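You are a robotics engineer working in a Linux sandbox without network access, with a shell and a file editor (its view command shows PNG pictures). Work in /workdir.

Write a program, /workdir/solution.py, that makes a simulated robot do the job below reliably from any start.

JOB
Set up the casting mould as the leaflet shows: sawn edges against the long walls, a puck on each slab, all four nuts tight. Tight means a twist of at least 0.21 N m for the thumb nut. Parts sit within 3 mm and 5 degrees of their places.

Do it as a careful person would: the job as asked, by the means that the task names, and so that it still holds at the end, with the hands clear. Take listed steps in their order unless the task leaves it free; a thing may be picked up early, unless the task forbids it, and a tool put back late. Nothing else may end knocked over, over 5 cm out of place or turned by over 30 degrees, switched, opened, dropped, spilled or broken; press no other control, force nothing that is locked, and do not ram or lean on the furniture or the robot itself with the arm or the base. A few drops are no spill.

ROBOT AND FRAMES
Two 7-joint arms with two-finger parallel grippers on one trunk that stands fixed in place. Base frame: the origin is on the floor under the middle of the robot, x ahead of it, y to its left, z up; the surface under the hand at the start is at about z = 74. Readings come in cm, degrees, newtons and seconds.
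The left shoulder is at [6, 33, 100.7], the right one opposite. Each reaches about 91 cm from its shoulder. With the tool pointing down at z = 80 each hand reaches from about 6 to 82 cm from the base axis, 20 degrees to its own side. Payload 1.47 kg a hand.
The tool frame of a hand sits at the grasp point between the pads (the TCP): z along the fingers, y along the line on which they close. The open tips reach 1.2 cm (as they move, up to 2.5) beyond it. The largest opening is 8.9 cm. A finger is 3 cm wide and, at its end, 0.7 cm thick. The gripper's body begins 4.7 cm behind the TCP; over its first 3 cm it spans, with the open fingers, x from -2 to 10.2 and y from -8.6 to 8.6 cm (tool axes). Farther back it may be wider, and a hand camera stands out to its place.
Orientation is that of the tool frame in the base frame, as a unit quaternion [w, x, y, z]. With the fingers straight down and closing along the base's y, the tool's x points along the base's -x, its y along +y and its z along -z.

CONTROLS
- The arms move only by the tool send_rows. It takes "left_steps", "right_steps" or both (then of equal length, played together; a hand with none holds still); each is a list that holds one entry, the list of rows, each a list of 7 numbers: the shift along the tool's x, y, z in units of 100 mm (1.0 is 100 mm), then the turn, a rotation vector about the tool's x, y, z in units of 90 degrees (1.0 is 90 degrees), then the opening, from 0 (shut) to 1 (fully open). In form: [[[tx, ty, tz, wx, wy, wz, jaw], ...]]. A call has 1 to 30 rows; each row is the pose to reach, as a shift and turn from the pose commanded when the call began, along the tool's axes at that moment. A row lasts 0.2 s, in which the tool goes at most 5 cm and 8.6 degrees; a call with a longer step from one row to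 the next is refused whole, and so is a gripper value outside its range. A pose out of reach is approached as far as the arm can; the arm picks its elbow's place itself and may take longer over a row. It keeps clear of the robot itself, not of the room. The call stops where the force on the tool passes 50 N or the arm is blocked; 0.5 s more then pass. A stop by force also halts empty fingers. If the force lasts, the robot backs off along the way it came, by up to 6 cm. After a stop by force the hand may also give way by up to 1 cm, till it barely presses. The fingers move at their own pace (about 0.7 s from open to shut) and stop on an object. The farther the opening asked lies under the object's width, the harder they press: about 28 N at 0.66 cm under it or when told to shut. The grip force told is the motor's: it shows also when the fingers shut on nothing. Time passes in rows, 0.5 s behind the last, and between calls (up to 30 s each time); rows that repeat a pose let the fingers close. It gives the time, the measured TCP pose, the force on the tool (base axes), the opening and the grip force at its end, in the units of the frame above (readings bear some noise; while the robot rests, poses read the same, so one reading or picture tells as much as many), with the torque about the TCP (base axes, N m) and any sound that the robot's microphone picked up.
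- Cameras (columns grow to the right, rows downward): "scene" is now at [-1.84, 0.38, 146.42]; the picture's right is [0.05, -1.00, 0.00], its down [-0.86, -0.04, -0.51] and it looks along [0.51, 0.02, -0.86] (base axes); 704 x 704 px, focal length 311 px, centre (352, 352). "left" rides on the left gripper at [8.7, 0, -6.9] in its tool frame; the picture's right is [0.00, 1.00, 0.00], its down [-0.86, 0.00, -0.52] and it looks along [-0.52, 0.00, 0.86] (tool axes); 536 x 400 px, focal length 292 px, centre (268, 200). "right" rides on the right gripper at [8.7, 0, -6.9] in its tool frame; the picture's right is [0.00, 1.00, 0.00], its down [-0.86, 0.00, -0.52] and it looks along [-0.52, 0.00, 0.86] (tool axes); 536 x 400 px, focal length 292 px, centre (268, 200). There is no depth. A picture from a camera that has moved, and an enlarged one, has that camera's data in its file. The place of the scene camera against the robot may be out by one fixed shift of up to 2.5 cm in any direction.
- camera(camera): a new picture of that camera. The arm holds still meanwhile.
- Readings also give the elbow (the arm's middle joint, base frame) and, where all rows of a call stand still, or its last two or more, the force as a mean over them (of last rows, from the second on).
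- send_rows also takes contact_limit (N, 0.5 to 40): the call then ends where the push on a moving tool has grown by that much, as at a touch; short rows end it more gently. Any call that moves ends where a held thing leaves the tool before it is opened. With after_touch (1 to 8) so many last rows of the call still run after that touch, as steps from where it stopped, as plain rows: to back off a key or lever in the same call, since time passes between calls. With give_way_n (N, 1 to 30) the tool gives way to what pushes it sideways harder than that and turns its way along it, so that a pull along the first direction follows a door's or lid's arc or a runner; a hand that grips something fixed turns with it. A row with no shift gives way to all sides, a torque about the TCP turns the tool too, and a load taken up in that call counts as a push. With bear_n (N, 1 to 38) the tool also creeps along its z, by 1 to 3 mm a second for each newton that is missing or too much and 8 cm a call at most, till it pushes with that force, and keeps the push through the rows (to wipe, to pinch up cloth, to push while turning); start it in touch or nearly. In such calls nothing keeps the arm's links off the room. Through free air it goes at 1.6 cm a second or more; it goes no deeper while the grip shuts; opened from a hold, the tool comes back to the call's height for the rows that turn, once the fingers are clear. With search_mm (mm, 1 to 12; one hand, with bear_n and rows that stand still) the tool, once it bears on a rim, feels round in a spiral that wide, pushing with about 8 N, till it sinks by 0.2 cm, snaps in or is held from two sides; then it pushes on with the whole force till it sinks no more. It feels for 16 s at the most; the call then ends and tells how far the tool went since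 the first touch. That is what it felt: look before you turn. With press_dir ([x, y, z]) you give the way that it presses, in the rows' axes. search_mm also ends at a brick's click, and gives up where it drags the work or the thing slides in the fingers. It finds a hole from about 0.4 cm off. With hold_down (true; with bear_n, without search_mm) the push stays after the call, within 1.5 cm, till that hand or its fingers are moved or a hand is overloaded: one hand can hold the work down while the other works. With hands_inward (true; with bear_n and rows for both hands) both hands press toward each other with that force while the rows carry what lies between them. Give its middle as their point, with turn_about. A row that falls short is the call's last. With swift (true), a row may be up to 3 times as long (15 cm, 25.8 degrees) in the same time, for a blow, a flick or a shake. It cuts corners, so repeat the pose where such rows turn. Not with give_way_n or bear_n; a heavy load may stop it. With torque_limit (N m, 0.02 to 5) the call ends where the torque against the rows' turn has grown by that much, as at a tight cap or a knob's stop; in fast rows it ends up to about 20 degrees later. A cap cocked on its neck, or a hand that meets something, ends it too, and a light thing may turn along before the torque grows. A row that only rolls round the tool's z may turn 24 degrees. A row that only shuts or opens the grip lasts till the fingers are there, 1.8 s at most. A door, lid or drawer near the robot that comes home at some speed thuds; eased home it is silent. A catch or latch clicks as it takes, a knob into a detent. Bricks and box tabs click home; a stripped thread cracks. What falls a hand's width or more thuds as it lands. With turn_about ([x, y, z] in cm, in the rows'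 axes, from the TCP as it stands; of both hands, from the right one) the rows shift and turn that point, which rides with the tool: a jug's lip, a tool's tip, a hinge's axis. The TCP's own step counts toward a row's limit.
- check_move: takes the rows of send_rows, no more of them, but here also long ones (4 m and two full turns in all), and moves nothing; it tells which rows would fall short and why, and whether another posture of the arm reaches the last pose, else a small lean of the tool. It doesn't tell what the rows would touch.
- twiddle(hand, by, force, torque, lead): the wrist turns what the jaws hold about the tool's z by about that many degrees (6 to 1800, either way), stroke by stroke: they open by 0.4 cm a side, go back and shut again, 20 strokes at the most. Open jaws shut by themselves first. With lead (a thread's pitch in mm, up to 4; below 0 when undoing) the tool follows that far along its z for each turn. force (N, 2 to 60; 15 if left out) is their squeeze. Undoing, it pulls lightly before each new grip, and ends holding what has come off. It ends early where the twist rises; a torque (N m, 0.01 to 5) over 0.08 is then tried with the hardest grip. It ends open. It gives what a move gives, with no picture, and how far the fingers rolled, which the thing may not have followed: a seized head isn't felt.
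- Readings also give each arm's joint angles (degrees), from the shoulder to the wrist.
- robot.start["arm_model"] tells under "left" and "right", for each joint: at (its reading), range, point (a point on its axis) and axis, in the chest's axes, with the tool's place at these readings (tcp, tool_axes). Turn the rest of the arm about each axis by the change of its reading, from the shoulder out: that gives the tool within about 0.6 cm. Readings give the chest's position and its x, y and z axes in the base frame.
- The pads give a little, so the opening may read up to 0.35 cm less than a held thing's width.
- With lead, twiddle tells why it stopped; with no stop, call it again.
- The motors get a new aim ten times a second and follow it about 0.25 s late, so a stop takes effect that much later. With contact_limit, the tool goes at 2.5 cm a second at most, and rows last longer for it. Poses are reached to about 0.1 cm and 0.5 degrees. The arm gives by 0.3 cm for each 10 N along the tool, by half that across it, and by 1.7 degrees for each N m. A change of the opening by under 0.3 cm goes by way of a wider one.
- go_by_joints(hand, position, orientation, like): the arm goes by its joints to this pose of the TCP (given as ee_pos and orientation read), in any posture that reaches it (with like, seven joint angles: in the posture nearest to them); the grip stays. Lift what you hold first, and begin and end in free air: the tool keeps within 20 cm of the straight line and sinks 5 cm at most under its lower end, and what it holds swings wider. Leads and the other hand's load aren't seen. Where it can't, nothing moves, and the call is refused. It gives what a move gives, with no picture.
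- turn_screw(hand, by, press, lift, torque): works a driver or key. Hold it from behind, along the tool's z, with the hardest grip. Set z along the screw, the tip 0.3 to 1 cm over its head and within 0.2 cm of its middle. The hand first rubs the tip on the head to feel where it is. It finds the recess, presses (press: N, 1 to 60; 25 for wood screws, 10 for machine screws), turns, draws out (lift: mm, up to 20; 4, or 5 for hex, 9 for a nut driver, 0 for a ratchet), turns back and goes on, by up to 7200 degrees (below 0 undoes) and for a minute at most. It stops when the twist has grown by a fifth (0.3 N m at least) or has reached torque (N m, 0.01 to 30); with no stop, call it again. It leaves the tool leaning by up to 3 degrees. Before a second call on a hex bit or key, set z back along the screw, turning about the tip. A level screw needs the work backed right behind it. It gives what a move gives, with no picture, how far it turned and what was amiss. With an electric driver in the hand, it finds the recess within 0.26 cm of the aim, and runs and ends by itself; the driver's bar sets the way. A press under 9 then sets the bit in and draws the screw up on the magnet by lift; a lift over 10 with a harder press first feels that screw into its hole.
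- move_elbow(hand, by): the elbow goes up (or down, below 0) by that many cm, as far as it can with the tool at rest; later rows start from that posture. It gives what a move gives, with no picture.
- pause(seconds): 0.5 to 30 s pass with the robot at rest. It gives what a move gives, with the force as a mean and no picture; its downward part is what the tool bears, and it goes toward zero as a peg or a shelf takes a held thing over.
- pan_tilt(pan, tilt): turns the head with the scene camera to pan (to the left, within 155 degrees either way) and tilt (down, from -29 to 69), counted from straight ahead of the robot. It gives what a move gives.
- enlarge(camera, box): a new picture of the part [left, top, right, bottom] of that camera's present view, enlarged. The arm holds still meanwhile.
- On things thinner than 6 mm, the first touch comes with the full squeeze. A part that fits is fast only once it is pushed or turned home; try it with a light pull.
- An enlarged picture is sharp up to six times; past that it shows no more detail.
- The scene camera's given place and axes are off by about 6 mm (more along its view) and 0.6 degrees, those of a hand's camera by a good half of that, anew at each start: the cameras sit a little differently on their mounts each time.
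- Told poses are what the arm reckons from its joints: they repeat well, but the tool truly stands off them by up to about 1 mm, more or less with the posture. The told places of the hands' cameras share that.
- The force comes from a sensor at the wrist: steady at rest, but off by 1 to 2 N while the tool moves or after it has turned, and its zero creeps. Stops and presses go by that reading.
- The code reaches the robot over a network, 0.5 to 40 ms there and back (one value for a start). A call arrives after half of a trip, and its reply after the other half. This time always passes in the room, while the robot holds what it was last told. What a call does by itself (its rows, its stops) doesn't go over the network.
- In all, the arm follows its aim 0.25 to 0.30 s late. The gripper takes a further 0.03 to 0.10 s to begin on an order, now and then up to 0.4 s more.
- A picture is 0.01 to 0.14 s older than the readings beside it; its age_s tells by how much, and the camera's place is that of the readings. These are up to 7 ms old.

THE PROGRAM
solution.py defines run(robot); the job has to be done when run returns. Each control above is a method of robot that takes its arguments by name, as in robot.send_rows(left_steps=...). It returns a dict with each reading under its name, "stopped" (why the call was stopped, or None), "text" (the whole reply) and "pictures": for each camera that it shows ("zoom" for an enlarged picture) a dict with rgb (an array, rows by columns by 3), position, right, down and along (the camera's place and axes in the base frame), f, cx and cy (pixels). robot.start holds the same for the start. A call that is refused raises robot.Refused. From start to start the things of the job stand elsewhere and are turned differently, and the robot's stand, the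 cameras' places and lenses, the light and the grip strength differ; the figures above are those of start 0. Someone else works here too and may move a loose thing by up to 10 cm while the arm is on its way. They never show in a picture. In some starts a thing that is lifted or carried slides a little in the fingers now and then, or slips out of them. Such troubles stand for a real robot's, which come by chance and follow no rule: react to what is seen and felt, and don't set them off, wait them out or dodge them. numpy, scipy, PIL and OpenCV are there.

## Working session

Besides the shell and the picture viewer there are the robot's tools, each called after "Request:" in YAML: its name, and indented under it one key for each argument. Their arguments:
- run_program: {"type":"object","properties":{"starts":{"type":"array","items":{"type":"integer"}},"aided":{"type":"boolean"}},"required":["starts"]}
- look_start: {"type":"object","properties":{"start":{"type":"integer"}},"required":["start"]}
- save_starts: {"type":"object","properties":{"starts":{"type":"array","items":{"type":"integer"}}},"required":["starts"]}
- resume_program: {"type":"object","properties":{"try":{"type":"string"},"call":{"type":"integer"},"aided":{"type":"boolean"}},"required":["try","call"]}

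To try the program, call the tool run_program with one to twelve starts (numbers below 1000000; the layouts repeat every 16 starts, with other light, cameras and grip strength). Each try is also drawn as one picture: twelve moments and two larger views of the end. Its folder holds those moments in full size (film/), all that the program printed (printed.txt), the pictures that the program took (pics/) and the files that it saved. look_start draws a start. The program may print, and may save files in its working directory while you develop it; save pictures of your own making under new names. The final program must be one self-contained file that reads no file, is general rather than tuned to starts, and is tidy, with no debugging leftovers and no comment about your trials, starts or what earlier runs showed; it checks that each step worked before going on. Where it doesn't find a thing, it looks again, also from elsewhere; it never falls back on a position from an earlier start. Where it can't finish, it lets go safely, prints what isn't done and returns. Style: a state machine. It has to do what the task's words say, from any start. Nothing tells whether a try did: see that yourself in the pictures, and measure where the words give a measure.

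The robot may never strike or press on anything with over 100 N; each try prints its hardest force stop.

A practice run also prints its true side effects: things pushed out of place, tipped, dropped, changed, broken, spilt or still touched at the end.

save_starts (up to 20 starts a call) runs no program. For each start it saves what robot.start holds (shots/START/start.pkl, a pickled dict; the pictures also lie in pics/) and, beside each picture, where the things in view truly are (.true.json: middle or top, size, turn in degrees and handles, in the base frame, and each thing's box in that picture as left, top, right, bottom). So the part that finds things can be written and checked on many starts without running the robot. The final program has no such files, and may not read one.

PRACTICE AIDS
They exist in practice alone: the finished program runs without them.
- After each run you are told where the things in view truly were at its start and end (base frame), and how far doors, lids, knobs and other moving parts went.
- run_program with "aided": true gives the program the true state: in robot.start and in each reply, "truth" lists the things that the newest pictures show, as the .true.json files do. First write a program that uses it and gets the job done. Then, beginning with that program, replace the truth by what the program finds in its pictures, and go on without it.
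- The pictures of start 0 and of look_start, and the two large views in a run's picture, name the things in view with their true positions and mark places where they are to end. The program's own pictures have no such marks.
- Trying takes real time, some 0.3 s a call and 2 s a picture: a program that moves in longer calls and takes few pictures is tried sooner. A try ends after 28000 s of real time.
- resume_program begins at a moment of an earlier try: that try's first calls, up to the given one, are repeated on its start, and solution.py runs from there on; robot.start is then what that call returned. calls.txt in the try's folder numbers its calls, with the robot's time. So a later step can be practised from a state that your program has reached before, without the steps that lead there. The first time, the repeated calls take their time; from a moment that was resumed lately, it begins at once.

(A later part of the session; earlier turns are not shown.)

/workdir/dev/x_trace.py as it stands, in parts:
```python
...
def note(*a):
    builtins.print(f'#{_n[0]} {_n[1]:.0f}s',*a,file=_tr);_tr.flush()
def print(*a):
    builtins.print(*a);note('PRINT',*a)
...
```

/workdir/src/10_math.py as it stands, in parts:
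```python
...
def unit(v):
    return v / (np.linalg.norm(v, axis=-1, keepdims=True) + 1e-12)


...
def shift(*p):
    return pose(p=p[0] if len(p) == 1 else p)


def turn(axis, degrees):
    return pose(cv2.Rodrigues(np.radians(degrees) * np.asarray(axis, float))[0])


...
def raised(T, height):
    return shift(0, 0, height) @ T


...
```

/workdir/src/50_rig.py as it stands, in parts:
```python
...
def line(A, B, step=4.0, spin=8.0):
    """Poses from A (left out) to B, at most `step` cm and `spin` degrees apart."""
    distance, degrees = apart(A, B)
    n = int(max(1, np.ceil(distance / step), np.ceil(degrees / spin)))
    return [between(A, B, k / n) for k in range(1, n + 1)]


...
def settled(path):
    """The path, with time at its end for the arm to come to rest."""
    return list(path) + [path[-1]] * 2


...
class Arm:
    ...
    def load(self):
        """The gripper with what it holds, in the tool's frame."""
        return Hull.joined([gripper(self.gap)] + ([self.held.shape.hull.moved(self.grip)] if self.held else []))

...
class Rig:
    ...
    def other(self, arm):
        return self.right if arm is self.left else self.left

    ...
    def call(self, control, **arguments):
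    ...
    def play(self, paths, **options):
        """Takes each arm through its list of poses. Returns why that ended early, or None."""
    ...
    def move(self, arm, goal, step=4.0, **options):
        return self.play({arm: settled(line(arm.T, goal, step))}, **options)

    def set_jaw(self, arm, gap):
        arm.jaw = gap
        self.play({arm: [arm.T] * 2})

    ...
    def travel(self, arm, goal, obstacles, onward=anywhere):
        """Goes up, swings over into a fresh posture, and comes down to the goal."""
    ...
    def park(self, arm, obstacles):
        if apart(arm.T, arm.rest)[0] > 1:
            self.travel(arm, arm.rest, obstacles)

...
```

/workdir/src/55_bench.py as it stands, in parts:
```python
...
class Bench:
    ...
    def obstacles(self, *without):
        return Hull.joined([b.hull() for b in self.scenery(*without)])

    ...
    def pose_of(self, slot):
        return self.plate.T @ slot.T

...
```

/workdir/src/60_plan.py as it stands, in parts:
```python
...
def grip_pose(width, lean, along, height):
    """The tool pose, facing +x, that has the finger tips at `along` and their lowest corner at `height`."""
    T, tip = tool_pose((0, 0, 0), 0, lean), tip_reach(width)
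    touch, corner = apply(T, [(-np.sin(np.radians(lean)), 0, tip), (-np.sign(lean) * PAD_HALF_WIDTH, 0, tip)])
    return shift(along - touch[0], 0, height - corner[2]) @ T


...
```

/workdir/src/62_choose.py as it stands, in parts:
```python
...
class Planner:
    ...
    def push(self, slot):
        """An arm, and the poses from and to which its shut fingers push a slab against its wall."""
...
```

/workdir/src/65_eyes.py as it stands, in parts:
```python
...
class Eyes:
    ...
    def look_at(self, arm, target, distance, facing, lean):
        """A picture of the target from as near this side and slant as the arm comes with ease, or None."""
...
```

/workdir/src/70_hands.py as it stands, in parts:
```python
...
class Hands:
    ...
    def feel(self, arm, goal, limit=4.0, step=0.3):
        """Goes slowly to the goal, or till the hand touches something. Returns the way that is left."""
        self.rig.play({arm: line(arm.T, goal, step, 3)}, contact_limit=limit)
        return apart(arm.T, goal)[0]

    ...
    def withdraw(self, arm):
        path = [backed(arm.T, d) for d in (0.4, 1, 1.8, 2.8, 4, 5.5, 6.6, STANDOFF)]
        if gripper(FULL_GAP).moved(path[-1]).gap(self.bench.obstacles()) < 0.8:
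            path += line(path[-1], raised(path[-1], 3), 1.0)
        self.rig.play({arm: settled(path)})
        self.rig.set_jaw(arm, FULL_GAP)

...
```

```bash
cd /workdir && W=200 dev/tr 014_start4 240 285 | cut -c1-210 | head -80
```

```text
#240 472s > view 52 right
#240 472s track base plate 7 v [52] 0.86 d [-0.02 -0.05 0 0. 0 -0.13]
#240 472s track red slab 1 v [52] 0.93 d [0.04 -0.01 -0.03 -0.28 -1.18 0.03]
#241 474s > r 5r L5 p [72.72 0.51 84.11] f [-0.2 -0.2 -0.6] t [0.03 -0.03 0 ] gap 4.32 27.5
#242 476s > r 4r p [72.79 0.57 83.94] f [0.1 -0.1 -0.6] t [0.01 0.01 0.01] gap 4.32 28.0
#243 479s > r 15r L2.5 p [72.71 0.6 82.93] f [0.2 0 -0.5] t [0. 0.03 0.01] gap 4.32 28.0
#244 482s > r 8r L6 p [72.77 0.48 80.6 ] f [0.2 -0.4 -0.3] t [0.02 0.03 0.02] gap 4.32 27.5
#245 484s > r 9r L3 p [72.73 0.58 80.3 ] f [-0.2 0 0.9] t [-0.04 0.02 -0.01] gap 4.29 27.6 stopped in row 8 (right hand): the force on the tool changed by as much as was asked; the commanded pose now 
#246 485s > r 2r p [72.72 0.58 80.3 ] f [0. 0.2 -0.1] t [-0.02 -0.01 -0.01] gap 5.21 0.1
#247 488s > r 10r p [72.26 -2.86 86.38] f [-0.1 0.2 -0.2] t [-0.01 -0.03 -0.01] gap 5.21 0.1
#248 489s > r 2r p [72.26 -2.87 86.38] f [0. 0.3 -0.2] t [-0.03 -0.01 -0.01] gap 8.88 0.1
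#249 489s > view 53 right
#249 489s track base plate 7 v [53] 0.90 d [0 -0.02 0 0 0 0.01]
#249 489s track red slab 1 v [53] 0.83 d [-0.03 -0.04 0 0 0 0.41]
#249 489s STATE choose far right red slab wall 770 cpu 39
#249 489s STATE push_home far right red slab wall 770 cpu 39
#250 491s > r 4r p [72.25 -2.92 92.18] f [-0.1 -0.1 -0.4] t [0.04 -0.03 -0.01] gap 8.88 0.1
#251 494s > r go_by_joints {'hand': 'right'} p [35.95 -48.98 101.65] f [1. -0.6 0.5] t [0.11 0.17 0.01] gap 8.88 0.1
#252 495s > r 6r p [36.01 -49. 101.8 ] f [1.2 -0.5 0.5] t [0.1 0.18 0 ] gap 8.88 0.0
#253 497s > l 2r p [36.06 49.06 101.79] f [-0.2 0 0.1] t [-0.01 -0.03 0 ] gap 0.0 22.5
#254 499s > l go_by_joints {'hand': 'left'} p [68.64 1.46 92.84] f [0.1 0.4 -0.4] t [-0.09 0 -0.01] gap 0.0 22.7
#255 501s > l 7r p [68.64 1.63 84.73] f [0. -0.2 0.1] t [0.02 -0.02 0.01] gap 0.0 23.0
#256 505s > l 15r L4.0 p [68.69 1.57 80.27] f [0.3 0.1 0 ] t [-0.02 0.04 -0.02] gap 0.0 23.0
#257 507s > l 8r L4 p [70.97 1.58 80.4 ] f [-1.6 -0.3 2.8] t [0.1 -0.11 0.03] gap 0.0 22.8
#258 510s > l 15r L3 p [71.63 1.53 80.41] f [0.9 0 2.1] t [-0.04 0.01 -0.02] gap 0.0 22.7 stopped in row 11 (left hand): the force on the tool changed by as much as was asked; the commanded pose now l
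#259 512s > l 9r p [71.18 1.49 86.71] f [0.4 0.4 0.3] t [-0.05 0.06 -0.02] gap 0.0 22.6
#260 514s > l 2r p [71.18 1.5 86.7 ] f [0.6 0.5 0 ] t [-0.08 0.09 -0.03] gap 8.88 0.0
#261 514s > view 54 left
#261 514s track base plate 7 v [54] 0.90 d [0.01 0.1 0 0 0 0.08]
#261 514s track red slab 1 v [54] 0.73 d [-0.64 0.09 -0.01 -0.02 -0.03 1.57]
#261 514s STATE choose far right red slab wall 804 cpu 39
#261 514s STATE push_home far right red slab wall 804 cpu 39
#262 516s > l 2r p [71.18 1.5 86.7 ] f [0.4 0.3 0.1] t [-0.05 0.07 -0.01] gap 0.0 22.4
#263 518s > l 6r p [70.22 1.64 84.72] f [0. 0.1 0.3] t [-0.01 0.02 0 ] gap 0.0 23.0
#264 521s > l 15r L4.0 p [70.19 1.67 80.32] f [0.1 -0.1 -0.2] t [0. -0.01 0 ] gap 0.0 22.4
#265 523s > l 3r L4 p [71.09 1.66 80.38] f [0.5 -0.2 2.1] t [0.05 0.07 -0.02] gap 0.0 22.8
#266 525s > l 14r L3 p [71.31 1.63 80.38] f [-0.4 -0.2 0.9] t [0. -0.09 0.02] gap 0.0 22.5 stopped in row 7 (left hand): the force on the tool changed by as much as was asked; the commanded pose now l
#267 527s > l 9r p [70.77 1.61 86.67] f [-0.2 -0.5 0 ] t [0.07 -0.02 0.02] gap 0.0 22.7
#268 529s > l 2r p [70.77 1.62 86.7 ] f [-0.2 0.1 0.2] t [-0.01 -0.02 0 ] gap 8.88 0.1
#269 529s > view 55 left
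#269 529s track base plate 7 v [55] 0.88 d [-0.03 -0.01 0 0 0 -0.12]
#269 529s track red slab 1 v [55] 0.81 d [-0.59 -0.04 -0.01 -0.02 -0.05 1.66]
#269 529s STATE choose far right red slab wall 828 cpu 40
#269 529s STATE push_home far right red slab wall 828 cpu 40
#270 531s > l 2r p [70.77 1.62 86.69] f [-0.2 0.1 0.1] t [0. -0.02 0.01] gap 0.0 22.3
#271 533s > l 6r p [70.36 1.61 84.76] f [-0.1 -0.2 -0.2] t [0.01 -0.02 0.01] gap 0.0 22.8
#272 536s > l 15r L4.0 p [70.35 1.57 80.25] f [-0.3 -0.1 0.2] t [0.01 -0.04 0.01] gap 0.0 23.0
#273 538s > l 3r L4 p [70.99 1.54 80.36] f [-0.1 0.2 0.6] t [0. 0.02 -0.01] gap 0.0 22.8
#274 541s > l 15r L3 p [71.91 1.6 80.41] f [-0.1 -0.3 0.9] t [0.04 -0.09 0.02] gap 0.0 22.8 stopped in row 15 (left hand): the force on the tool changed by as much as was asked; the commanded pose now
#275 544s > l 9r p [71.37 1.59 86.78] f [0.4 0 0. ] t [0. 0.05 -0.02] gap 0.0 22.7
#276 545s > l 2r p [71.37 1.59 86.77] f [0.2 0 -0.1] t [0. 0.03 -0.01] gap 8.88 0.1
#277 545s > view 56 left
#277 545s track base plate 7 v [56] 0.86 d [-0.01 0 0 0. 0 0.12]
#277 545s track red slab 1 v [56] 0.73 d [-0.28 -0.01 -0.01 -0.02 -0.02 0.27]
#277 545s STATE choose far right red slab wall 853 cpu 41
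#277 545s STATE approach near left red slab wall 866 cpu 49 r:97/8>160/0 s-4 $4.4
#278 556s > l 4r p [68.93 2.79 92.18] f [0.1 0.2 0 ] t [-0.02 0.01 -0.01] gap 8.88 0.0
#279 558s > l go_by_joints {'hand': 'left'} p [35.93 48.99 101.68] f [-0.1 0.2 0 ] t [-0.02 -0.01 0.01] gap 8.88 0.1
#280 560s > l 6r p [36.01 49.01 101.71] f [-0.2 0.1 0.4] t [-0.01 -0.02 0 ] gap 8.88 0.0
#281 562s > r go_by_joints {'hand': 'right'} p [73.9 -24.5 91.93] f [0.1 0.9 -0.5] t [-0.12 -0.01 -0.03] gap 8.88 0.0
#282 564s > r 6r p [77.21 -24.18 85.18] f [0.3 0.5 -0.2] t [-0.06 0.04 -0.02] gap 8.88 0.0
#283 564s > view 57 right
#283 564s track red slab 1 v [57] 0.93 d [0.06 0.01 -0.02 0.03 0.02 -0.17]
#283 564s STATE pick near left red slab wall 881 cpu 49
#284 566s > r 6r p [77.68 -24.07 81.75] f [0.2 0.7 -0.4] t [-0.1 0 -0.03] gap 6.27 0.0
#285 569s > r 12r L4.0 p [78.31 -24. 78.23] f [0. 0 -0.1] t [-0.01 0 0. ] gap 6.27 0.0
```

```bash
cd /workdir && cat dev/x_trace.py dev/x_job.py dev/x_first.py dev/x_stop.py dev/build.py; ls runs/014_start4 | head -20; tail -c 1500 runs/014_start4/printed.txt
```

```text
import pickle,time,sys,io,builtins
np.set_printoptions(precision=2,suppress=True,linewidth=200)
_tr=open('trace.txt','w');_n=[0,0.0];_views=open('views.pkl','wb');_nv=[0]
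def note(*a):
    builtins.print(f'#{_n[0]} {_n[1]:.0f}s',*a,file=_tr);_tr.flush()
def print(*a):
    builtins.print(*a);note('PRINT',*a)
_call=Rig.call
def _traced(self,control,**kw):
    _n[0]+=1
    try: r=_call(self,control,**kw)
    except Trouble as e: note('REFUSED',e);raise
    _n[1]=r.get('time_s',_n[1])
    if control in('camera','enlarge'): return r
    opts={k:v for k,v in kw.items() if not k.endswith('steps') and k not in('position','orientation','like')}
    extra=[l for l in r['text'].split('\n') if not l.startswith(('left_','right_','left joints','right joints','chest','head','time','stops so'))]
    for a in self.arms:
        if a.name+'_steps' in kw or kw.get('hand')==a.name:
            st=kw.get(a.name+'_steps')
            note('  >',a.name[0],control if not st else f'{len(st[0])}r',opts or '','p',a.T[:3,3],'z',a.T[:3,2],'f',a.force,'t',a.torque,'gap',a.gap,a.squeeze,'q',a.joints.round().astype(int),*extra)
    return r
Rig.call=_traced
_view_of=Rig.view_of
def _kept(self,picture,camera):
    v=_view_of(self,picture,camera);v.n=_nv[0];_nv[0]+=1;note('  > view',v.n,camera.name)
    pickle.dump(dict(png=cv2.imencode('.jpg',v.raw[...,::-1],[cv2.IMWRITE_JPEG_QUALITY,97,cv2.IMWRITE_JPEG_SAMPLING_FACTOR,cv2.IMWRITE_JPEG_SAMPLING_FACTOR_444])[1],told=v.told,f=v.told_f,centre=v.told_centre,cam=camera.name,blockers=(v.blockers.T,v.blockers.half,v.blockers.round),mount=camera.mount.copy(),balance=camera.balance.copy(),call=_n[0],tools={a.name:(a.T,a.gap,a.joints) for a in self.arms}),_views);_views.flush()
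    return v
Rig.view_of=_kept
def _v(T): return to_vector(T).round(2)
_track=track
def track(views,bodies,spread,frame,scenery,*a,**k):
    T0=bodies[0].T;s=_track(views,bodies,spread,frame,scenery,*a,**k)
    note('  track',bodies[0].shape.name,len(bodies),'v',[v.n for v in views],f'{s:.2f}','d',_v(inv(frame)@bodies[0].T@inv(T0)@frame))
    pickle.dump(dict(views=[v.n for v in views],own=[v.own.copy() for v in views],bodies=[(b.shape.name,b.T) for b in bodies],T0=T0,scenery=[(b.shape.name,b.T) for b in scenery if b not in bodies],spread=spread,frame=frame,call=_n[0],cams={v.camera.name:(v.camera.mount.copy(),v.camera.balance.copy()) for v in views}),_fits);_fits.flush()
    return s
_fits=open('fits.pkl','wb');_states=open('states.pkl','wb');_t0=time.time()
def _desc(c):
    f=lambda h:f"{'A' if h.site.aloft else ''}{heading(h.tool[:3,0]):.0f}/{angle(h.tool[:3,2],-Z):.0f}"
    return f"{c.arm.name[0]}:{f(c.pick)}>{f(c.put)} s{c.pick.grip[0,3]:.0f} ${c.cost:.1f}"
_step=Job.step
def _stepped(self,state):
    b=self.bench
    note('STATE',state.__name__,self.slot.name if self.slot else '',f'wall {time.time()-_t0:.0f} cpu {time.process_time():.0f}',*(map(_desc,self.plan) if state.__name__=='approach' else ()))
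    if b.plate:
        ix=lambda x:b.parts.index(x) if x in b.parts else None
        pickle.dump(dict(call=_n[0],state=state.__name__,fixed=[x.T for x in (b.plate,b.board,b.leaflet)],parts=[(x.shape.name,x.T,x.score) for x in b.parts],slots=[(ix(s.body),s.done) for s in b.slots],slot=b.slots.index(self.slot) if self.slot else None,body=ix(self.body),
          cams=[(c.mount.copy(),c.balance.copy()) for c in (self.rig.head,self.rig.left.camera,self.rig.right.camera)],arms=[(a.jaw,ix(a.held),a.grip) for a in self.rig.arms],start={k:self.rig.robot.start[k] for k in('arm_model','chest position')}),_states);_states.flush()
    r=_step(self,state)
    if state.__name__=='survey':
        note('plate',_v(b.plate.T),'leaf',_v(b.leaflet.T))
        for x in b.loose_parts(): note('   ',x.shape.name,f'{x.score:.2f}',x.p.round(1),f'yaw {heading(x.T[:3,0]):.0f} tilt {angle(x.T[:3,2],Z):.0f}')
    return r
Job.step=_stepped
if 'RESUME' in globals():
    def run(robot):
        d=pickle.loads(RESUME);_n[0]=d['call']
        for k,v in d['start'].items(): robot.start[k]=v
        j=Job(robot);b=j.bench;S={s.name:s for s in KIT}
        b.plate,b.board,b.leaflet=[Body(s,T) for s,T in zip((BASE_PLATE,KIT_BOARD,LEAFLET),d['fixed'])]
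        b.parts=[Body(S[n],T) for n,T,_ in d['parts']];g=lambda i:None if i is None else b.parts[i]
        for s,(i,dn) in zip(b.slots,d['slots']): s.body,s.done=g(i),dn
        j.slot=None if d['slot'] is None else b.slots[d['slot']];j.body=g(d['body'])
        for c,(m,bl) in zip((j.rig.head,j.rig.left.camera,j.rig.right.camera),d['cams']): c.mount[:len(m)]=m;c.balance=bl
        for a,(jw,i,gr) in zip(j.rig.arms,d['arms']): a.jaw,a.held,a.grip,a.width=jw,g(i),gr,a.gap
        j.eyes.calibrated=True;j.eyes.surveys=1;j.rig.snap(j.rig.head)
        if 'experiment' in globals(): return experiment(j)
        state=getattr(j,d['state'])
        while state: state=j.step(state)
_step2=Job.step
def _limited(self,state):
    if state.__name__=='put_back' and sum(self.troubles.values())>=LIMIT[0] or time.time()-_t0>LIMIT[1]: return None
    return _step2(self,state)
Job.step=_limited
LIMIT=(3,2400)
_choose=Job.choose
def choose(self):
    if all(s.done for s in self.bench.slots[:15]): return None
    return _choose(self)
Job.choose=choose
import sys,glob,pickle
# python3 dev/build.py final | [RUN:CALL] [extra files...]
a=sys.argv[1:];pre=[];D='/workdir/'
if a and ':' in a[0]:
    run,call=a.pop(0).split(':');f=open(glob.glob(f'{D}runs/{run}/states.pkl')[0],'rb')
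    while True:
        d=pickle.load(f)
        if d['call']==int(call): break
    print('resume',d['state']);pre=['RESUME='+repr(pickle.dumps(d))]
files=[] if a==['final'] else [D+'dev/x_trace.py',D+'dev/x_job.py']+a
rd=lambda F:[open(f).read().strip('\n') for f in F]
s='\n\n\n'.join(rd(sorted(glob.glob(D+'src/[0-9]*.py')))+pre+rd(files))+'\n'
compile(s,'solution.py','exec')
open(D+'solution.py','w').write(s);print(len(s.split('\n')),'lines')
calls.txt
film
film.png
fits.pkl
pics
printed.txt
solution.py
states.pkl
trace.txt
views.pkl
```

```bash
cd /workdir && sed -n 1,40p src/30_shapes.py; ls dev; python3 -c "
import json;d=json.load(open('shots/4/pics/000_scene.true.json')) if __import__('os').path.exists('shots/4/pics/000_scene.true.json') else None
print(str(d)[:1500])"; ls shots/4 shots/4/pics
```

```text
# ---------------------------------------------------------------------------
# Shapes of the kit and of the gripper
# ---------------------------------------------------------------------------

PLATE = (19.0, 30.0, 1.5)
STUD_X, STUD_Y, STUD_HEIGHT, STUD_RADIUS = 7.4, 6.25, 5.5, 0.39
HOLE_RADIUS = 0.475
GROOVE_STEP, GROOVE_WIDTH, GROOVE_DEPTH = 12.5, 1.15, 0.7
LIVE_EDGE = [1.78, 2.07, 2.16, 1.86, 1.46, 1.36, 1.66, 1.96, 2.06, 1.86, 1.47, 1.08, 0.78, 0.86, 1.19]
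KNOB_RADIUS, KNOB_FOOT, COLLAR_RADIUS, BORE_RADIUS = 1.58, -0.3, 0.7, 0.46
BOARD = (-22.0, 11.0, -43.5, 43.5)
LEAFLET_SIZE = (42.2, 30.1)
TABLE_TOP, BOARD_THICKNESS, MAT_THICKNESS, RAIL_HEIGHT = 74.0, 1.4, 0.2, 1.0
BOARD_TOP = TABLE_TOP + BOARD_THICKNESS
PLATE_TOP = BOARD_TOP + MAT_THICKNESS + PLATE[2]
PAD_HALF_WIDTH, PAD_THICKNESS, PAD_LENGTH, FULL_GAP = 1.55, 0.78, 3.8, 8.88


class Solids:
    """Boxes and cylinders, each as a pose, half sizes and a flag that tells a cylinder."""

    def __init__(self, items=(), arrays=None):
        self.T, self.half, self.round = arrays or (np.array([i[0] for i in items]).reshape(-1, 4, 4),
                                                   np.array([i[1] for i in items], float).reshape(-1, 3),
                                                   np.array([i[2] for i in items], bool))

    def moved(self, T):
        return Solids(arrays=(T @ self.T, self.half, self.round))

    def grown(self, margin):
        return Solids(arrays=(self.T, self.half + margin, self.round))

    def subset(self, keep):
        return Solids(arrays=(self.T[keep], self.half[keep], self.round[keep]))

    def near(self, point, reach):
        return self.subset(self.distances(np.reshape(point, (1, 3)))[:, 0] < reach)

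    @staticmethod
b.txt
build.py
cal.pkl
cal_new.pkl
cal_old.pkl
col.py
common.py
e1.py
e2.py
ed.py
env.py
fits.py
found.pkl
found_old.pkl
mont.py
plan.py
shapefit.py
sm
st.py
t1.py
t10.py
t10b.py
t11.py
t12.py
t13.py
t14.py
t15.py
t16.py
t17.py
t18.py
t19.py
t2.py
t20.py
t21.py
t22.py
t23.py
t24.py
t25.py
t26.py
t27.py
t3.py
t30.py
t31.py
t32.py
t33.py
t34.py
t35.py
t36.py
t37.py
t4.py
t5.py
t6.py
t7.py
t8.py
t9.py
tr
x_collect.py
x_first.py
x_job.py
x_stop.py
x_trace.py
xarm.py
xlib.py
zoomfit.py
{'time_s': 0.0, 'things': [{'name': 'long mould wall', 'centre': [61.7, 52.5, 76.8], 'size': [29.0, 2.4, 3.4], 'yaw': -21.0, 'tilt': 10, 'foot_top_z': [74.0, 79.6], 'box': [158, 293, 239, 370]}, {'name': 'long mould wall', 'centre': [65.5, 41.8, 77.1], 'size': [29.0, 2.4, 3.4], 'yaw': -180.0, 'tilt': 0, 'foot_top_z': [75.4, 78.8], 'box': [217, 287, 260, 364]}, {'name': 'short mould wall', 'centre': [67.4, -36.2, 77.1], 'size': [1.0, 13.6, 3.4], 'yaw': 174.0, 'tilt': 0, 'foot_top_z': [75.4, 78.8], 'box': [484, 332, 538, 350]}, {'name': 'short mould wall', 'centre': [78.1, -41.8, 75.7], 'size': [1.0, 13.6, 3.4], 'yaw': -129.0, 'tilt': 0, 'foot_top_z': [74.0, 77.4], 'box': [507, 305, 535, 335]}, {'name': 'short mould wall', 'centre': [56.0, -37.1, 77.0], 'size': [1.0, 13.6, 3.4], 'yaw': 27.0, 'tilt': 13, 'foot_top_z': [74.0, 80.0], 'box': [499, 364, 545, 383]}, {'name': 'red live-edge slab', 'centre': [58.0, -14.2, 76.3], 'size': [11.2, 4.4, 1.8], 'yaw': 0.0, 'tilt': 0, 'foot_top_z': [75.4, 77.2], 'box': [424, 343, 443, 380]}, {'name': 'hold-down puck', 'centre': [55.5, 6.1, 76.2], 'size': [2.4, 2.4, 1.6], 'yaw': -8.0, 'tilt': 0, 'foot_top_z': [75.4, 77.0], 'box': [353, 356, 362, 366]}, {'name': 'yellow live-edge slab', 'centre': [56.6, -20.4, 76.3], 'size': [11.2, 4.4, 1.8], 'yaw':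 179.0, 'tilt': 0, 'foot_top_z': [75.4, 77.2], 'box': [446, 349, 465, 386]}, {'name': 'hold-down puck', 'centre': [55.4, 1.6, 76.2], 'size': [2.4, 2.4, 1.6], 'yaw': -152.0, 'tilt': 0, 'foot_top_z': [7
shots/4:
pics
start.pkl

shots/4/pics:
000_left.json
000_left.png
000_left.true.json
000_right.json
000_right.png
000_right.true.json
000_scene.json
000_scene.png
000_scene.true.json
```

```bash
cd /workdir && cp -r src bak/3 && cat > dev/e3.py <<'E'
def truth(j,cam,words):
    r=j.rig.call('camera',camera=cam)
    return [(t['name'][:6],t['centre'],t['yaw'],t['tilt']) for t in r['truth'] if any(w in t['name'] for w in words) and abs(t['centre'][0]-j.bench.plate.p[0])<9 and abs(t['centre'][1]-j.bench.plate.p[1])<15] if isinstance(r['truth'],list) else r['truth']
def experiment(j):
    rig,bench,h=j.rig,j.bench,j.hands
    slot=j.slot
    arm, high, start, end, onward = j.planner.push(slot)
    note('start',start[:3,3],'x',start[:3,0],'y',start[:3,1],'z',start[:3,2],'end',end[:3,3],'slab',slot.body.p,'home',bench.pose_of(slot)[:3,3])
    rig.park(rig.other(arm), bench.obstacles())
    rig.set_jaw(arm, 0)
    rig.travel(arm, high, bench.obstacles(), onward)
    h.feel(arm,start)
    j.eyes.look_at(rig.other(arm),slot.body.p,20,90*arm.side,50)
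    way = unit(end[:3, 3] - start[:3, 3])
    for d in np.arange(0.3,4.5,0.3):
        rig.play({arm:[shift(d*way)@start]*3})
        note('T',truth(j,rig.other(arm).name,('slab','plate')))
        if -arm.force@way>4: break
    for e in (0.2,0.5,1.0):
        rig.play({arm:[shift((d-e)*way)@start]*3})
        note('T',truth(j,rig.other(arm).name,('slab','plate')))
E
python3 dev/build.py 014_start4:249 dev/e3.py
```

```text
resume choose
2872 lines
```

Request:
resume_program:
  try: "014_start4"
  call: 249
  aided: true

```text
start 4: the program ran to its end; ended at 526 s after 38 calls; force stops 0; side effects: mould wood0 is still touched; mould wood0 does not stay where it was left; picture: runs/015_start4/film.png
truly, at the start (base frame, cm): long mould wall middle [61.7, 52.5, 76.8], turned -21.0 degrees; long mould wall middle [65.5, 41.8, 77.1], turned -180.0 degrees; short mould wall middle [67.4, -36.2, 77.1], turned 174.0 degrees; short mould wall middle [78.1, -41.8, 75.7], turned -129.0 degrees; short mould wall middle [56.0, -37.1, 77.0], turned 27.0 degrees; red live-edge slab middle [58.0, -14.2, 76.3], turned 0.0 degrees; hold-down puck middle [55.5, 6.1, 76.2], turned -8.0 degrees; yellow live-edge slab middle [56.6, -20.4, 76.3], turned 179.0 degrees; hold-down puck middle [55.4, 1.6, 76.2], turned -152.0 degrees; yellow live-edge slab middle [73.0, -14.2, 76.3], turned 0.0 degrees; hold-down puck middle [50.6, -1.3, 76.2], turned 42.0 degrees; red live-edge slab middle [78.9, -27.8, 76.3], turned -83.0 degrees; hold-down puck middle [55.5, -6.9, 76.2], turned -56.0 degrees; clamp bar middle [71.0, 35.5, 77.0], turned -90.0 degrees; clamp bar middle [69.5, 25.4, 76.5], turned -85.0 degrees; thumb nut middle [52.1, 31.8, 76.5],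 turned -60.0 degrees
truly, at the end (base frame, cm): long mould wall middle [78.5, 7.1, 78.8], turned 90.0 degrees; long mould wall middle [63.6, 7.1, 78.8], turned -90.0 degrees; short mould wall middle [70.8, 19.6, 78.8], turned 90.0 degrees; short mould wall middle [71.1, -5.4, 78.8], turned -90.0 degrees; short mould wall middle [71.0, 7.1, 78.8], turned -90.0 degrees; red live-edge slab middle [74.7, 1.0, 78.6], turned 89.0 degrees; hold-down puck middle [55.5, 6.1, 76.2], turned -8.0 degrees; yellow live-edge slab middle [75.1, 13.4, 78.0], turned 90.0 degrees; hold-down puck middle [55.4, 1.6, 76.2], turned -152.0 degrees; yellow live-edge slab middle [73.0, -14.2, 76.3], turned 0.0 degrees; hold-down puck middle [50.6, -1.3, 76.2], turned 42.0 degrees; red live-edge slab middle [78.9, -27.8, 76.3], turned -83.0 degrees; hold-down puck middle [55.5, -6.9, 76.2], turned -56.0 degrees; clamp bar middle [71.0, 35.5, 77.0], turned -90.0 degrees; clamp bar middle [69.5, 25.4, 76.5], turned -86.0 degrees; thumb nut middle [52.1, 31.8, 76.5], turned -60.0 degrees
```

```bash
cd /workdir; W=230 dev/tr 015_start4 240 300 | sed -E "s/np.float64//g" | head -60; ls runs/015_start4/pics | tail -20
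```

```text
#250 0s > view 0 scene
#250 0s start [68.66 1.54 80.32] x [-0.03 -0.97 0.26] y [-0.99 0 -0.12] end [72.01 1.54 80.32] slab [72.76 0.77 78.02] home [75.01 0.73 78.02]
#251 493s > r 4r p [72.25 -2.89 92.18] f [0.1 -0.1 -0.3] t [0.04 0.01 0.01] gap 8.88 0.0
#252 496s > r go_by_joints {'hand': 'right'} p [35.96 -49. 101.71] f [1.2 -0.5 0.9] t [0.09 0.2 0 ] gap 8.88 0.1
#253 498s > r 6r p [35.98 -48.99 101.71] f [1. -0.8 0.6] t [0.13 0.17 0 ] gap 8.88 0.1
#254 499s > l 2r p [35.96 49.03 101.73] f [-0.2 0.1 -0.2] t [-0.01 -0.03 -0.01] gap 0.0 22.6
#255 502s > l go_by_joints {'hand': 'left'} p [68.69 1.49 92.79] f [0.2 0.3 0 ] t [-0.04 0.01 -0.03] gap 0.0 22.6
#256 504s > l 7r p [68.63 1.62 84.73] f [-0.1 0.3 -0.1] t [-0.05 0 -0.01] gap 0.0 22.7
#257 507s > l 15r L4.0 p [68.63 1.54 80.33] f [-0.2 -0.1 0.4] t [0.03 -0.02 0 ] gap 0.0 22.8
#258 508s > l 3r p [68.92 1.54 80.32] f [0.1 -0.2 0.3] t [0.05 0.01 0 ] gap 0.0 23.3
#259 508s T [('red li', [72.7, 0.8, 78.0], 90.0, 0), ('yellow', [75.1, 13.4, 78.0], 90.0, 0)]
#260 510s > l 3r p [69.31 1.53 80.32] f [0.1 -0.2 0.2] t [0.04 0.01 -0.01] gap 0.0 22.3
#261 510s T [('red li', [72.9, 0.8, 78.0], 90.0, 0), ('yellow', [75.1, 13.4, 78.0], 90.0, 0)]
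#262 511s > l 3r p [69.53 1.53 80.34] f [0. 0 -0.1] t [0. 0 0.] gap 0.0 23.2
#263 511s T [('red li', [73.1, 0.9, 78.0], 88.0, 0), ('yellow', [75.1, 13.4, 78.0], 90.0, 0)]
#264 512s > l 3r p [69.93 1.53 80.39] f [0.3 -0.3 1.8] t [0.01 -0.04 -0.01] gap 0.0 22.7
#265 512s T [('red li', [73.2, 0.8, 78.0], 88.0, 0), ('yellow', [75.1, 13.4, 78.0], 90.0, 0)]
#266 513s > l 3r p [70.07 1.53 80.38] f [-0.7 0 2.7] t [0.03 0.02 -0.01] gap 0.0 23.0
#267 513s T [('red li', [73.3, 0.8, 78.0], 89.0, 0), ('yellow', [75.1, 13.4, 78.0], 90.0, 0)]
#268 515s > l 3r p [70.52 1.52 80.39] f [-1.2 0.3 4.2] t [0.04 -0.05 0 ] gap 0.0 22.5
#269 515s T [('red li', [73.7, 0.8, 78.0], 89.0, 0), ('yellow', [75.1, 13.4, 78.0], 90.0, 0)]
#270 516s > l 3r p [70.75 1.56 80.38] f [-1.1 -0.5 4.6] t [0.07 -0.02 0 ] gap 0.0 22.4
#271 516s T [('red li', [74.0, 0.9, 78.0], 89.0, 0), ('yellow', [75.1, 13.4, 78.0], 90.0, 0)]
#272 517s > l 3r p [71.13 1.51 80.37] f [-1.6 0.4 6. ] t [-0.01 -0.05 0 ] gap 0.0 22.6
#273 517s T [('red li', [74.3, 0.8, 78.0], 89.0, 0), ('yellow', [75.1, 13.4, 78.0], 90.0, 0)]
#274 518s > l 3r p [71.29 1.51 80.39] f [-1.9 -0.2 6. ] t [0.04 -0.04 0 ] gap 0.0 22.6
#275 518s T [('red li', [74.5, 0.8, 78.0], 88.0, 0), ('yellow', [75.1, 13.4, 78.0], 90.0, 0)]
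#276 520s > l 3r p [71.66 1.48 80.38] f [-2.1 -0.6 6.8] t [0.03 -0.05 -0.01] gap 0.0 23.0
#277 520s T [('red li', [74.8, 0.8, 78.0], 88.0, 0), ('yellow', [75.1, 13.4, 78.0], 90.0, 0)]
#278 521s > l 3r p [71.91 1.49 80.38] f [-3.6 -0.1 7.6] t [0.03 -0.03 0.02] gap 0.0 22.3
#279 521s T [('red li', [75.1, 0.8, 78.0], 90.0, 0), ('yellow', [75.1, 13.4, 78.0], 90.0, 0)]
#280 522s > l 3r p [72.03 1.5 80.39] f [-8.8 0.9 10.4] t [0.03 0.05 0 ] gap 0.0 22.8
#281 522s T [('red li', [75.1, 0.8, 78.0], 90.0, 0), ('yellow', [75.1, 13.4, 78.0], 90.0, 0)]
#282 523s > l 3r p [72.07 1.5 80.39] f [-10.1 1.1 11.6] t [0.07 0.02 0.01] gap 0.0 22.0
#283 523s T [('red li', [75.1, 0.8, 78.0], 90.0, 0), ('yellow', [75.1, 13.4, 78.0], 90.0, 0)]
#284 524s > l 3r p [72.03 1.53 80.38] f [-0.7 -2.8 8.8] t [0.01 -0.1 -0.02] gap 0.0 22.9
#285 524s T [('red li', [75.1, 0.9, 78.0], 90.0, 1), ('yellow', [75.1, 13.4, 78.0], 90.0, 0)]
#286 526s > l 3r p [71.45 1.63 80.4 ] f [0.5 -1.4 9.5] t [-0.01 -0.14 -0.03] gap 0.0 22.5
#287 526s T [('red li', [74.7, 1.0, 78.6], 89.0, 19), ('yellow', [75.1, 13.4, 78.0], 90.0, 0)]
310_right.json
310_right.png
312_right.json
312_right.png
314_right.json
314_right.png
317_right.json
317_right.png
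319_right.json
319_right.png
321_right.json
321_right.png
323_right.json
323_right.png
325_right.json
325_right.png
327_right.json
327_right.png
329_right.json
329_right.png
```

```bash
cd /workdir && python3 -c "
from PIL import Image
import glob
F=sorted(glob.glob('runs/015_start4/film/*'));print(F)
im=Image.open('runs/015_start4/film.png');print(im.size)
"; sed -n 1,5p runs/015_start4/calls.txt | cut -c1-200
```

```text
['runs/015_start4/film/00_0s.png', 'runs/015_start4/film/01_25s.png', 'runs/015_start4/film/02_52s.png', 'runs/015_start4/film/03_83s.png', 'runs/015_start4/film/04_127s.png', 'runs/015_start4/film/05_161s.png', 'runs/015_start4/film/06_195s.png', 'runs/015_start4/film/07_245s.png', 'runs/015_start4/film/08_305s.png', 'runs/015_start4/film/09_376s.png', 'runs/015_start4/film/10_467s.png', 'runs/015_start4/film/11_526s.png']
(1280, 1000)
1 2.8 s go_by_joints
2 5.7 s go_by_joints
3 7.5 s send_rows
4 8.6 s pan_tilt
5 8.6 s camera
```

View /workdir/runs/015_start4/film.png

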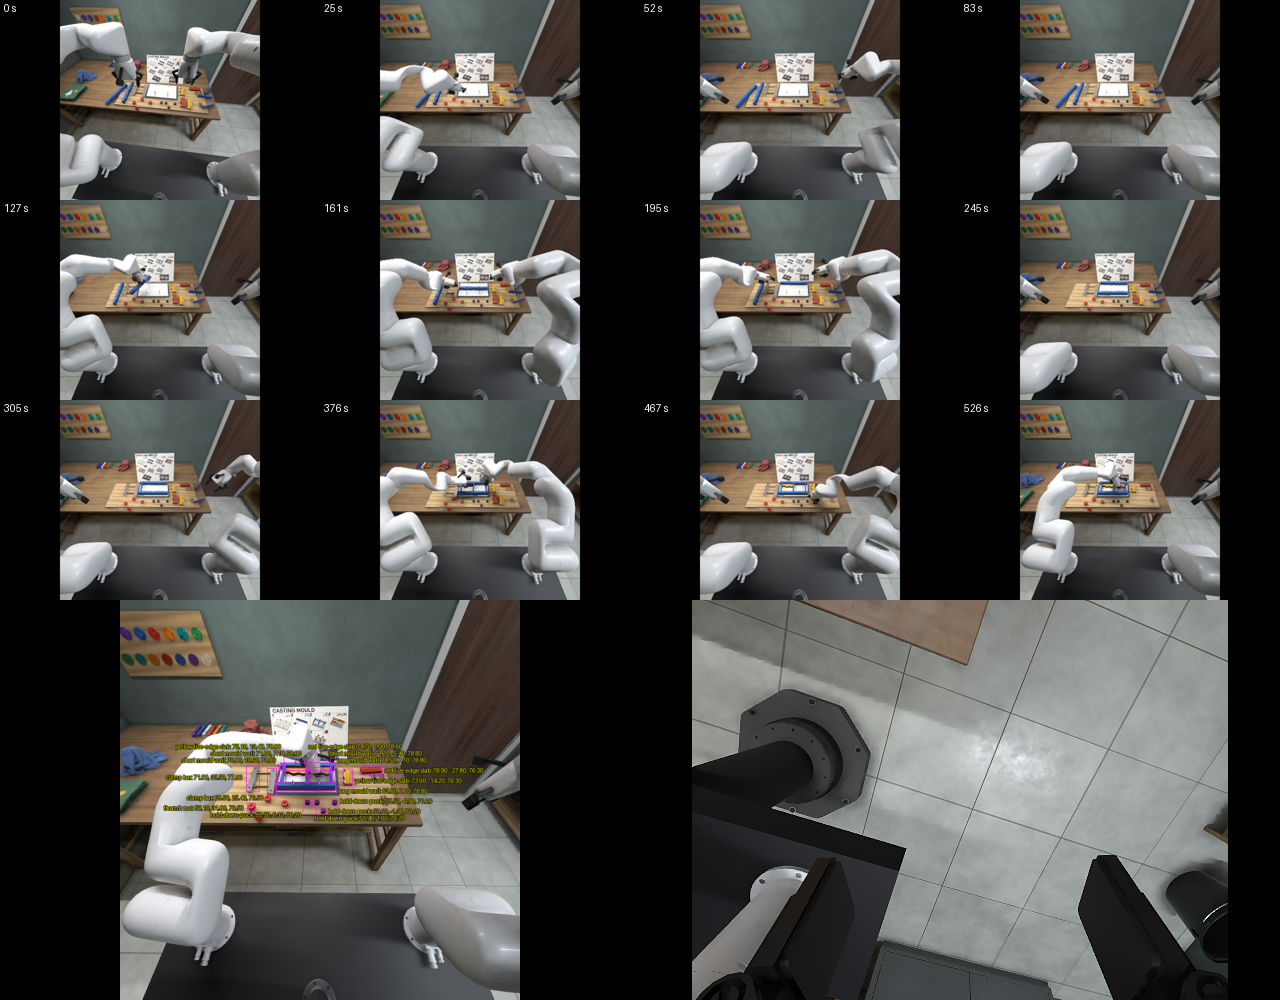

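```bash
cd /workdir && cat > dev/e3.py <<'E'
def truth(j,cam,words):
    r=j.rig.call('camera',camera=cam)
    return [(t['name'][:6],t['centre'],t['yaw'],t['tilt']) for t in r['truth'] if any(w in t['name'] for w in words) and abs(t['centre'][0]-j.bench.plate.p[0])<9 and abs(t['centre'][1]-j.bench.plate.p[1])<15] if isinstance(r['truth'],list) else r['truth']
def experiment(j):
    rig,bench,h=j.rig,j.bench,j.hands
    slot=j.slot;body=slot.body;arm=rig.right
    way=(bench.pose_of(slot)[:3,3]-body.p)*[1,0,0]
    T = shift(body.p[0]+0.3,body.p[1], 78.9) @ turn(Z, 30) @ grip_pose(0, 15, 0.5, 0)
    rig.set_jaw(arm, 0)
    rig.travel(arm, raised(T,2.5), bench.obstacles())
    h.feel(arm, raised(T, -0.6), 3, 0.12)
    note('T',T[:3,3])
    down=(arm.T[:3,:3].T@-Z).tolist()
    for d,kw in ((way*0.5,{}),(way*0.5+[0.3,0,0],dict(contact_limit=5)),(np.array([0.4,0,0]),{})):
        try: rig.play({arm:[arm.T]*2+settled(line(arm.T,shift(d)@arm.T,0.2))},bear_n=4,press_dir=down,**kw)
        except Trouble as e: note(e)
        note('T',truth(j,'scene',('slab','long')))
    rig.move(arm,raised(arm.T,1),0.3)
    note('T',truth(j,'scene',('slab','long')))
    h.withdraw(arm)
    note('T',truth(j,'right',('slab','long')))
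E
python3 dev/build.py 014_start4:249 dev/e3.py
```

```text
resume choose
2872 lines
```

Request:
resume_program:
  try: "014_start4"
  call: 249
  aided: true

```text
start 4: the program ran to its end; ended at 517 s after 17 calls; force stops 0; side effects: none; picture: runs/016_start4/film.png
truly, at the start (base frame, cm): long mould wall middle [61.7, 52.5, 76.8], turned -21.0 degrees; long mould wall middle [65.5, 41.8, 77.1], turned -180.0 degrees; short mould wall middle [67.4, -36.2, 77.1], turned 174.0 degrees; short mould wall middle [78.1, -41.8, 75.7], turned -129.0 degrees; short mould wall middle [56.0, -37.1, 77.0], turned 27.0 degrees; red live-edge slab middle [58.0, -14.2, 76.3], turned 0.0 degrees; hold-down puck middle [55.5, 6.1, 76.2], turned -8.0 degrees; yellow live-edge slab middle [56.6, -20.4, 76.3], turned 179.0 degrees; hold-down puck middle [55.4, 1.6, 76.2], turned -152.0 degrees; yellow live-edge slab middle [73.0, -14.2, 76.3], turned 0.0 degrees; hold-down puck middle [50.6, -1.3, 76.2], turned 42.0 degrees; red live-edge slab middle [78.9, -27.8, 76.3], turned -83.0 degrees; hold-down puck middle [55.5, -6.9, 76.2], turned -56.0 degrees; clamp bar middle [71.0, 35.5, 77.0], turned -90.0 degrees; clamp bar middle [69.5, 25.4, 76.5], turned -85.0 degrees; thumb nut middle [52.1, 31.8, 76.5], turned -60.0 degrees
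truly, at the end (base frame, cm): long mould wall middle [78.5, 7.1, 78.8], turned 90.0 degrees; long mould wall middle [63.6, 7.1, 78.8], turned -90.0 degrees; short mould wall middle [70.8, 19.6, 78.8], turned 90.0 degrees; short mould wall middle [71.1, -5.4, 78.8], turned -90.0 degrees; short mould wall middle [71.0, 7.1, 78.8], turned -90.0 degrees; red live-edge slab middle [74.9, 0.9, 78.0], turned 91.0 degrees; hold-down puck middle [55.5, 6.1, 76.2], turned -8.0 degrees; yellow live-edge slab middle [75.0, 13.4, 78.0], turned 90.0 degrees; hold-down puck middle [55.4, 1.6, 76.2], turned -152.0 degrees; yellow live-edge slab middle [73.0, -14.2, 76.3], turned 0.0 degrees; hold-down puck middle [50.6, -1.3, 76.2], turned 42.0 degrees; red live-edge slab middle [78.9, -27.8, 76.3], turned -83.0 degrees; hold-down puck middle [55.5, -6.9, 76.2], turned -56.0 degrees; clamp bar middle [71.0, 35.5, 77.0], turned -90.0 degrees; clamp bar middle [69.5, 25.4, 76.5], turned -86.0 degrees; thumb nut middle [52.1, 31.8, 76.5], turned -60.0 degrees
```

```bash
cd /workdir; W=330 dev/tr 016_start4 240 300 | sed -E "s/np.float64//g" | head -60
```

```text
#250 0s > view 0 scene
#251 493s > r 2r p [72.26 -2.87 86.55] f [0. 0.1 -0.1] t [0. 0 0.] gap 0.0 22.7
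#252 495s > r 4r p [72.22 -2.82 92.96] f [0.2 0 0.1] t [0. 0.02 0 ] gap 0.0 22.9
#253 497s > r go_by_joints {'hand': 'right'} p [69.37 -1.07 92.76] f [0.8 -0.5 0.3] t [0.09 0.14 0.01] gap 0.0 22.8
#254 498s > r 7r p [73.07 0.75 84.14] f [0.8 -0.8 0.8] t [0.12 0.16 0.03] gap 0.0 22.4
#255 504s > r 26r L3 p [73.25 0.81 81.64] f [-0.1 -0.4 0.9] t [0.02 0.03 0.01] gap 0.0 21.6 stopped in row 25 (right hand): the force on the tool changed by as much as was asked; the commanded pose now lies on the row's line, as far along as the tool got
#255 504s T [73.16 0.83 81.65]
#256 507s > r 10r {'bear_n': 4, 'press_dir': [-0.25639241050625294, -0.0007719891921513095, 0.9665724679854483]} p [74.32 0.91 81.65] f [-0.8 0.2 3.6] t [-0.02 0.01 -0.03] gap 0.0 21.9
#257 507s T [('long m', [78.5, 7.0, 78.8], 90.0, 0), ('long m', [63.6, 7.1, 78.8], -90.0, 0), ('red li', [73.8, 0.9, 78.0], 90.0, 0), ('yellow', [75.1, 13.4, 78.0], 90.0, 0)]
#258 509s > r 12r {'bear_n': 4, 'press_dir': [-0.25639241050625294, -0.0007719891921513095, 0.9665724679854483], 'contact_limit': 5} p [75.26 0.83 81.65] f [-0.4 0.1 0.6] t [0. -0.01 0 ] gap 0.0 22.3 stopped in row 10 (right hand): the force on the tool changed by as much as was asked; the commanded pose now lies on the row's li
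#259 509s T [('long m', [78.5, 7.0, 78.8], 90.0, 0), ('long m', [63.6, 7.1, 78.8], -90.0, 0), ('red li', [74.8, 0.8, 78.0], 91.0, 0), ('yellow', [75.1, 13.4, 78.0], 90.0, 0)]
#260 511s > r 7r {'bear_n': 4, 'press_dir': [-0.25639241050625294, -0.0007719891921513095, 0.9665724679854483]} p [75.4 0.88 81.65] f [-10.8 -3.8 4.7] t [-0.1 0.08 -0.03] gap 0.0 22.9
#261 511s T [('long m', [78.5, 7.1, 78.8], 90.0, 0), ('long m', [63.6, 7.1, 78.8], -90.0, 0), ('red li', [74.9, 0.9, 78.0], 91.0, 0), ('yellow', [75.1, 13.4, 78.0], 90.0, 0)]
#262 513s > r 6r p [75.36 0.93 82.04] f [-4.7 -0.1 -2.2] t [-0.01 0.11 0.01] gap 0.0 22.0
#263 513s T [('long m', [78.5, 7.1, 78.8], 90.0, 0), ('long m', [63.6, 7.1, 78.8], -90.0, 0), ('red li', [74.9, 0.9, 78.0], 91.0, 0), ('yellow', [75.1, 13.4, 78.0], 90.0, 0)]
#264 516s > r 10r p [74.14 -0.03 89.23] f [-0.3 0 -0.1] t [0. -0.03 -0.01] gap 0.0 22.9
#265 517s > r 2r p [74.14 -0.03 89.23] f [-0.2 0.1 -0.1] t [-0.01 -0.02 -0.01] gap 8.88 0.0
#266 517s T [('long m', [78.5, 7.1, 78.8], 90.0, 0), ('long m', [63.6, 7.1, 78.8], -90.0, 0), ('red li', [74.9, 0.9, 78.0], 91.0, 0), ('yellow', [75.0, 13.4, 78.0], 90.0, 0)]
```

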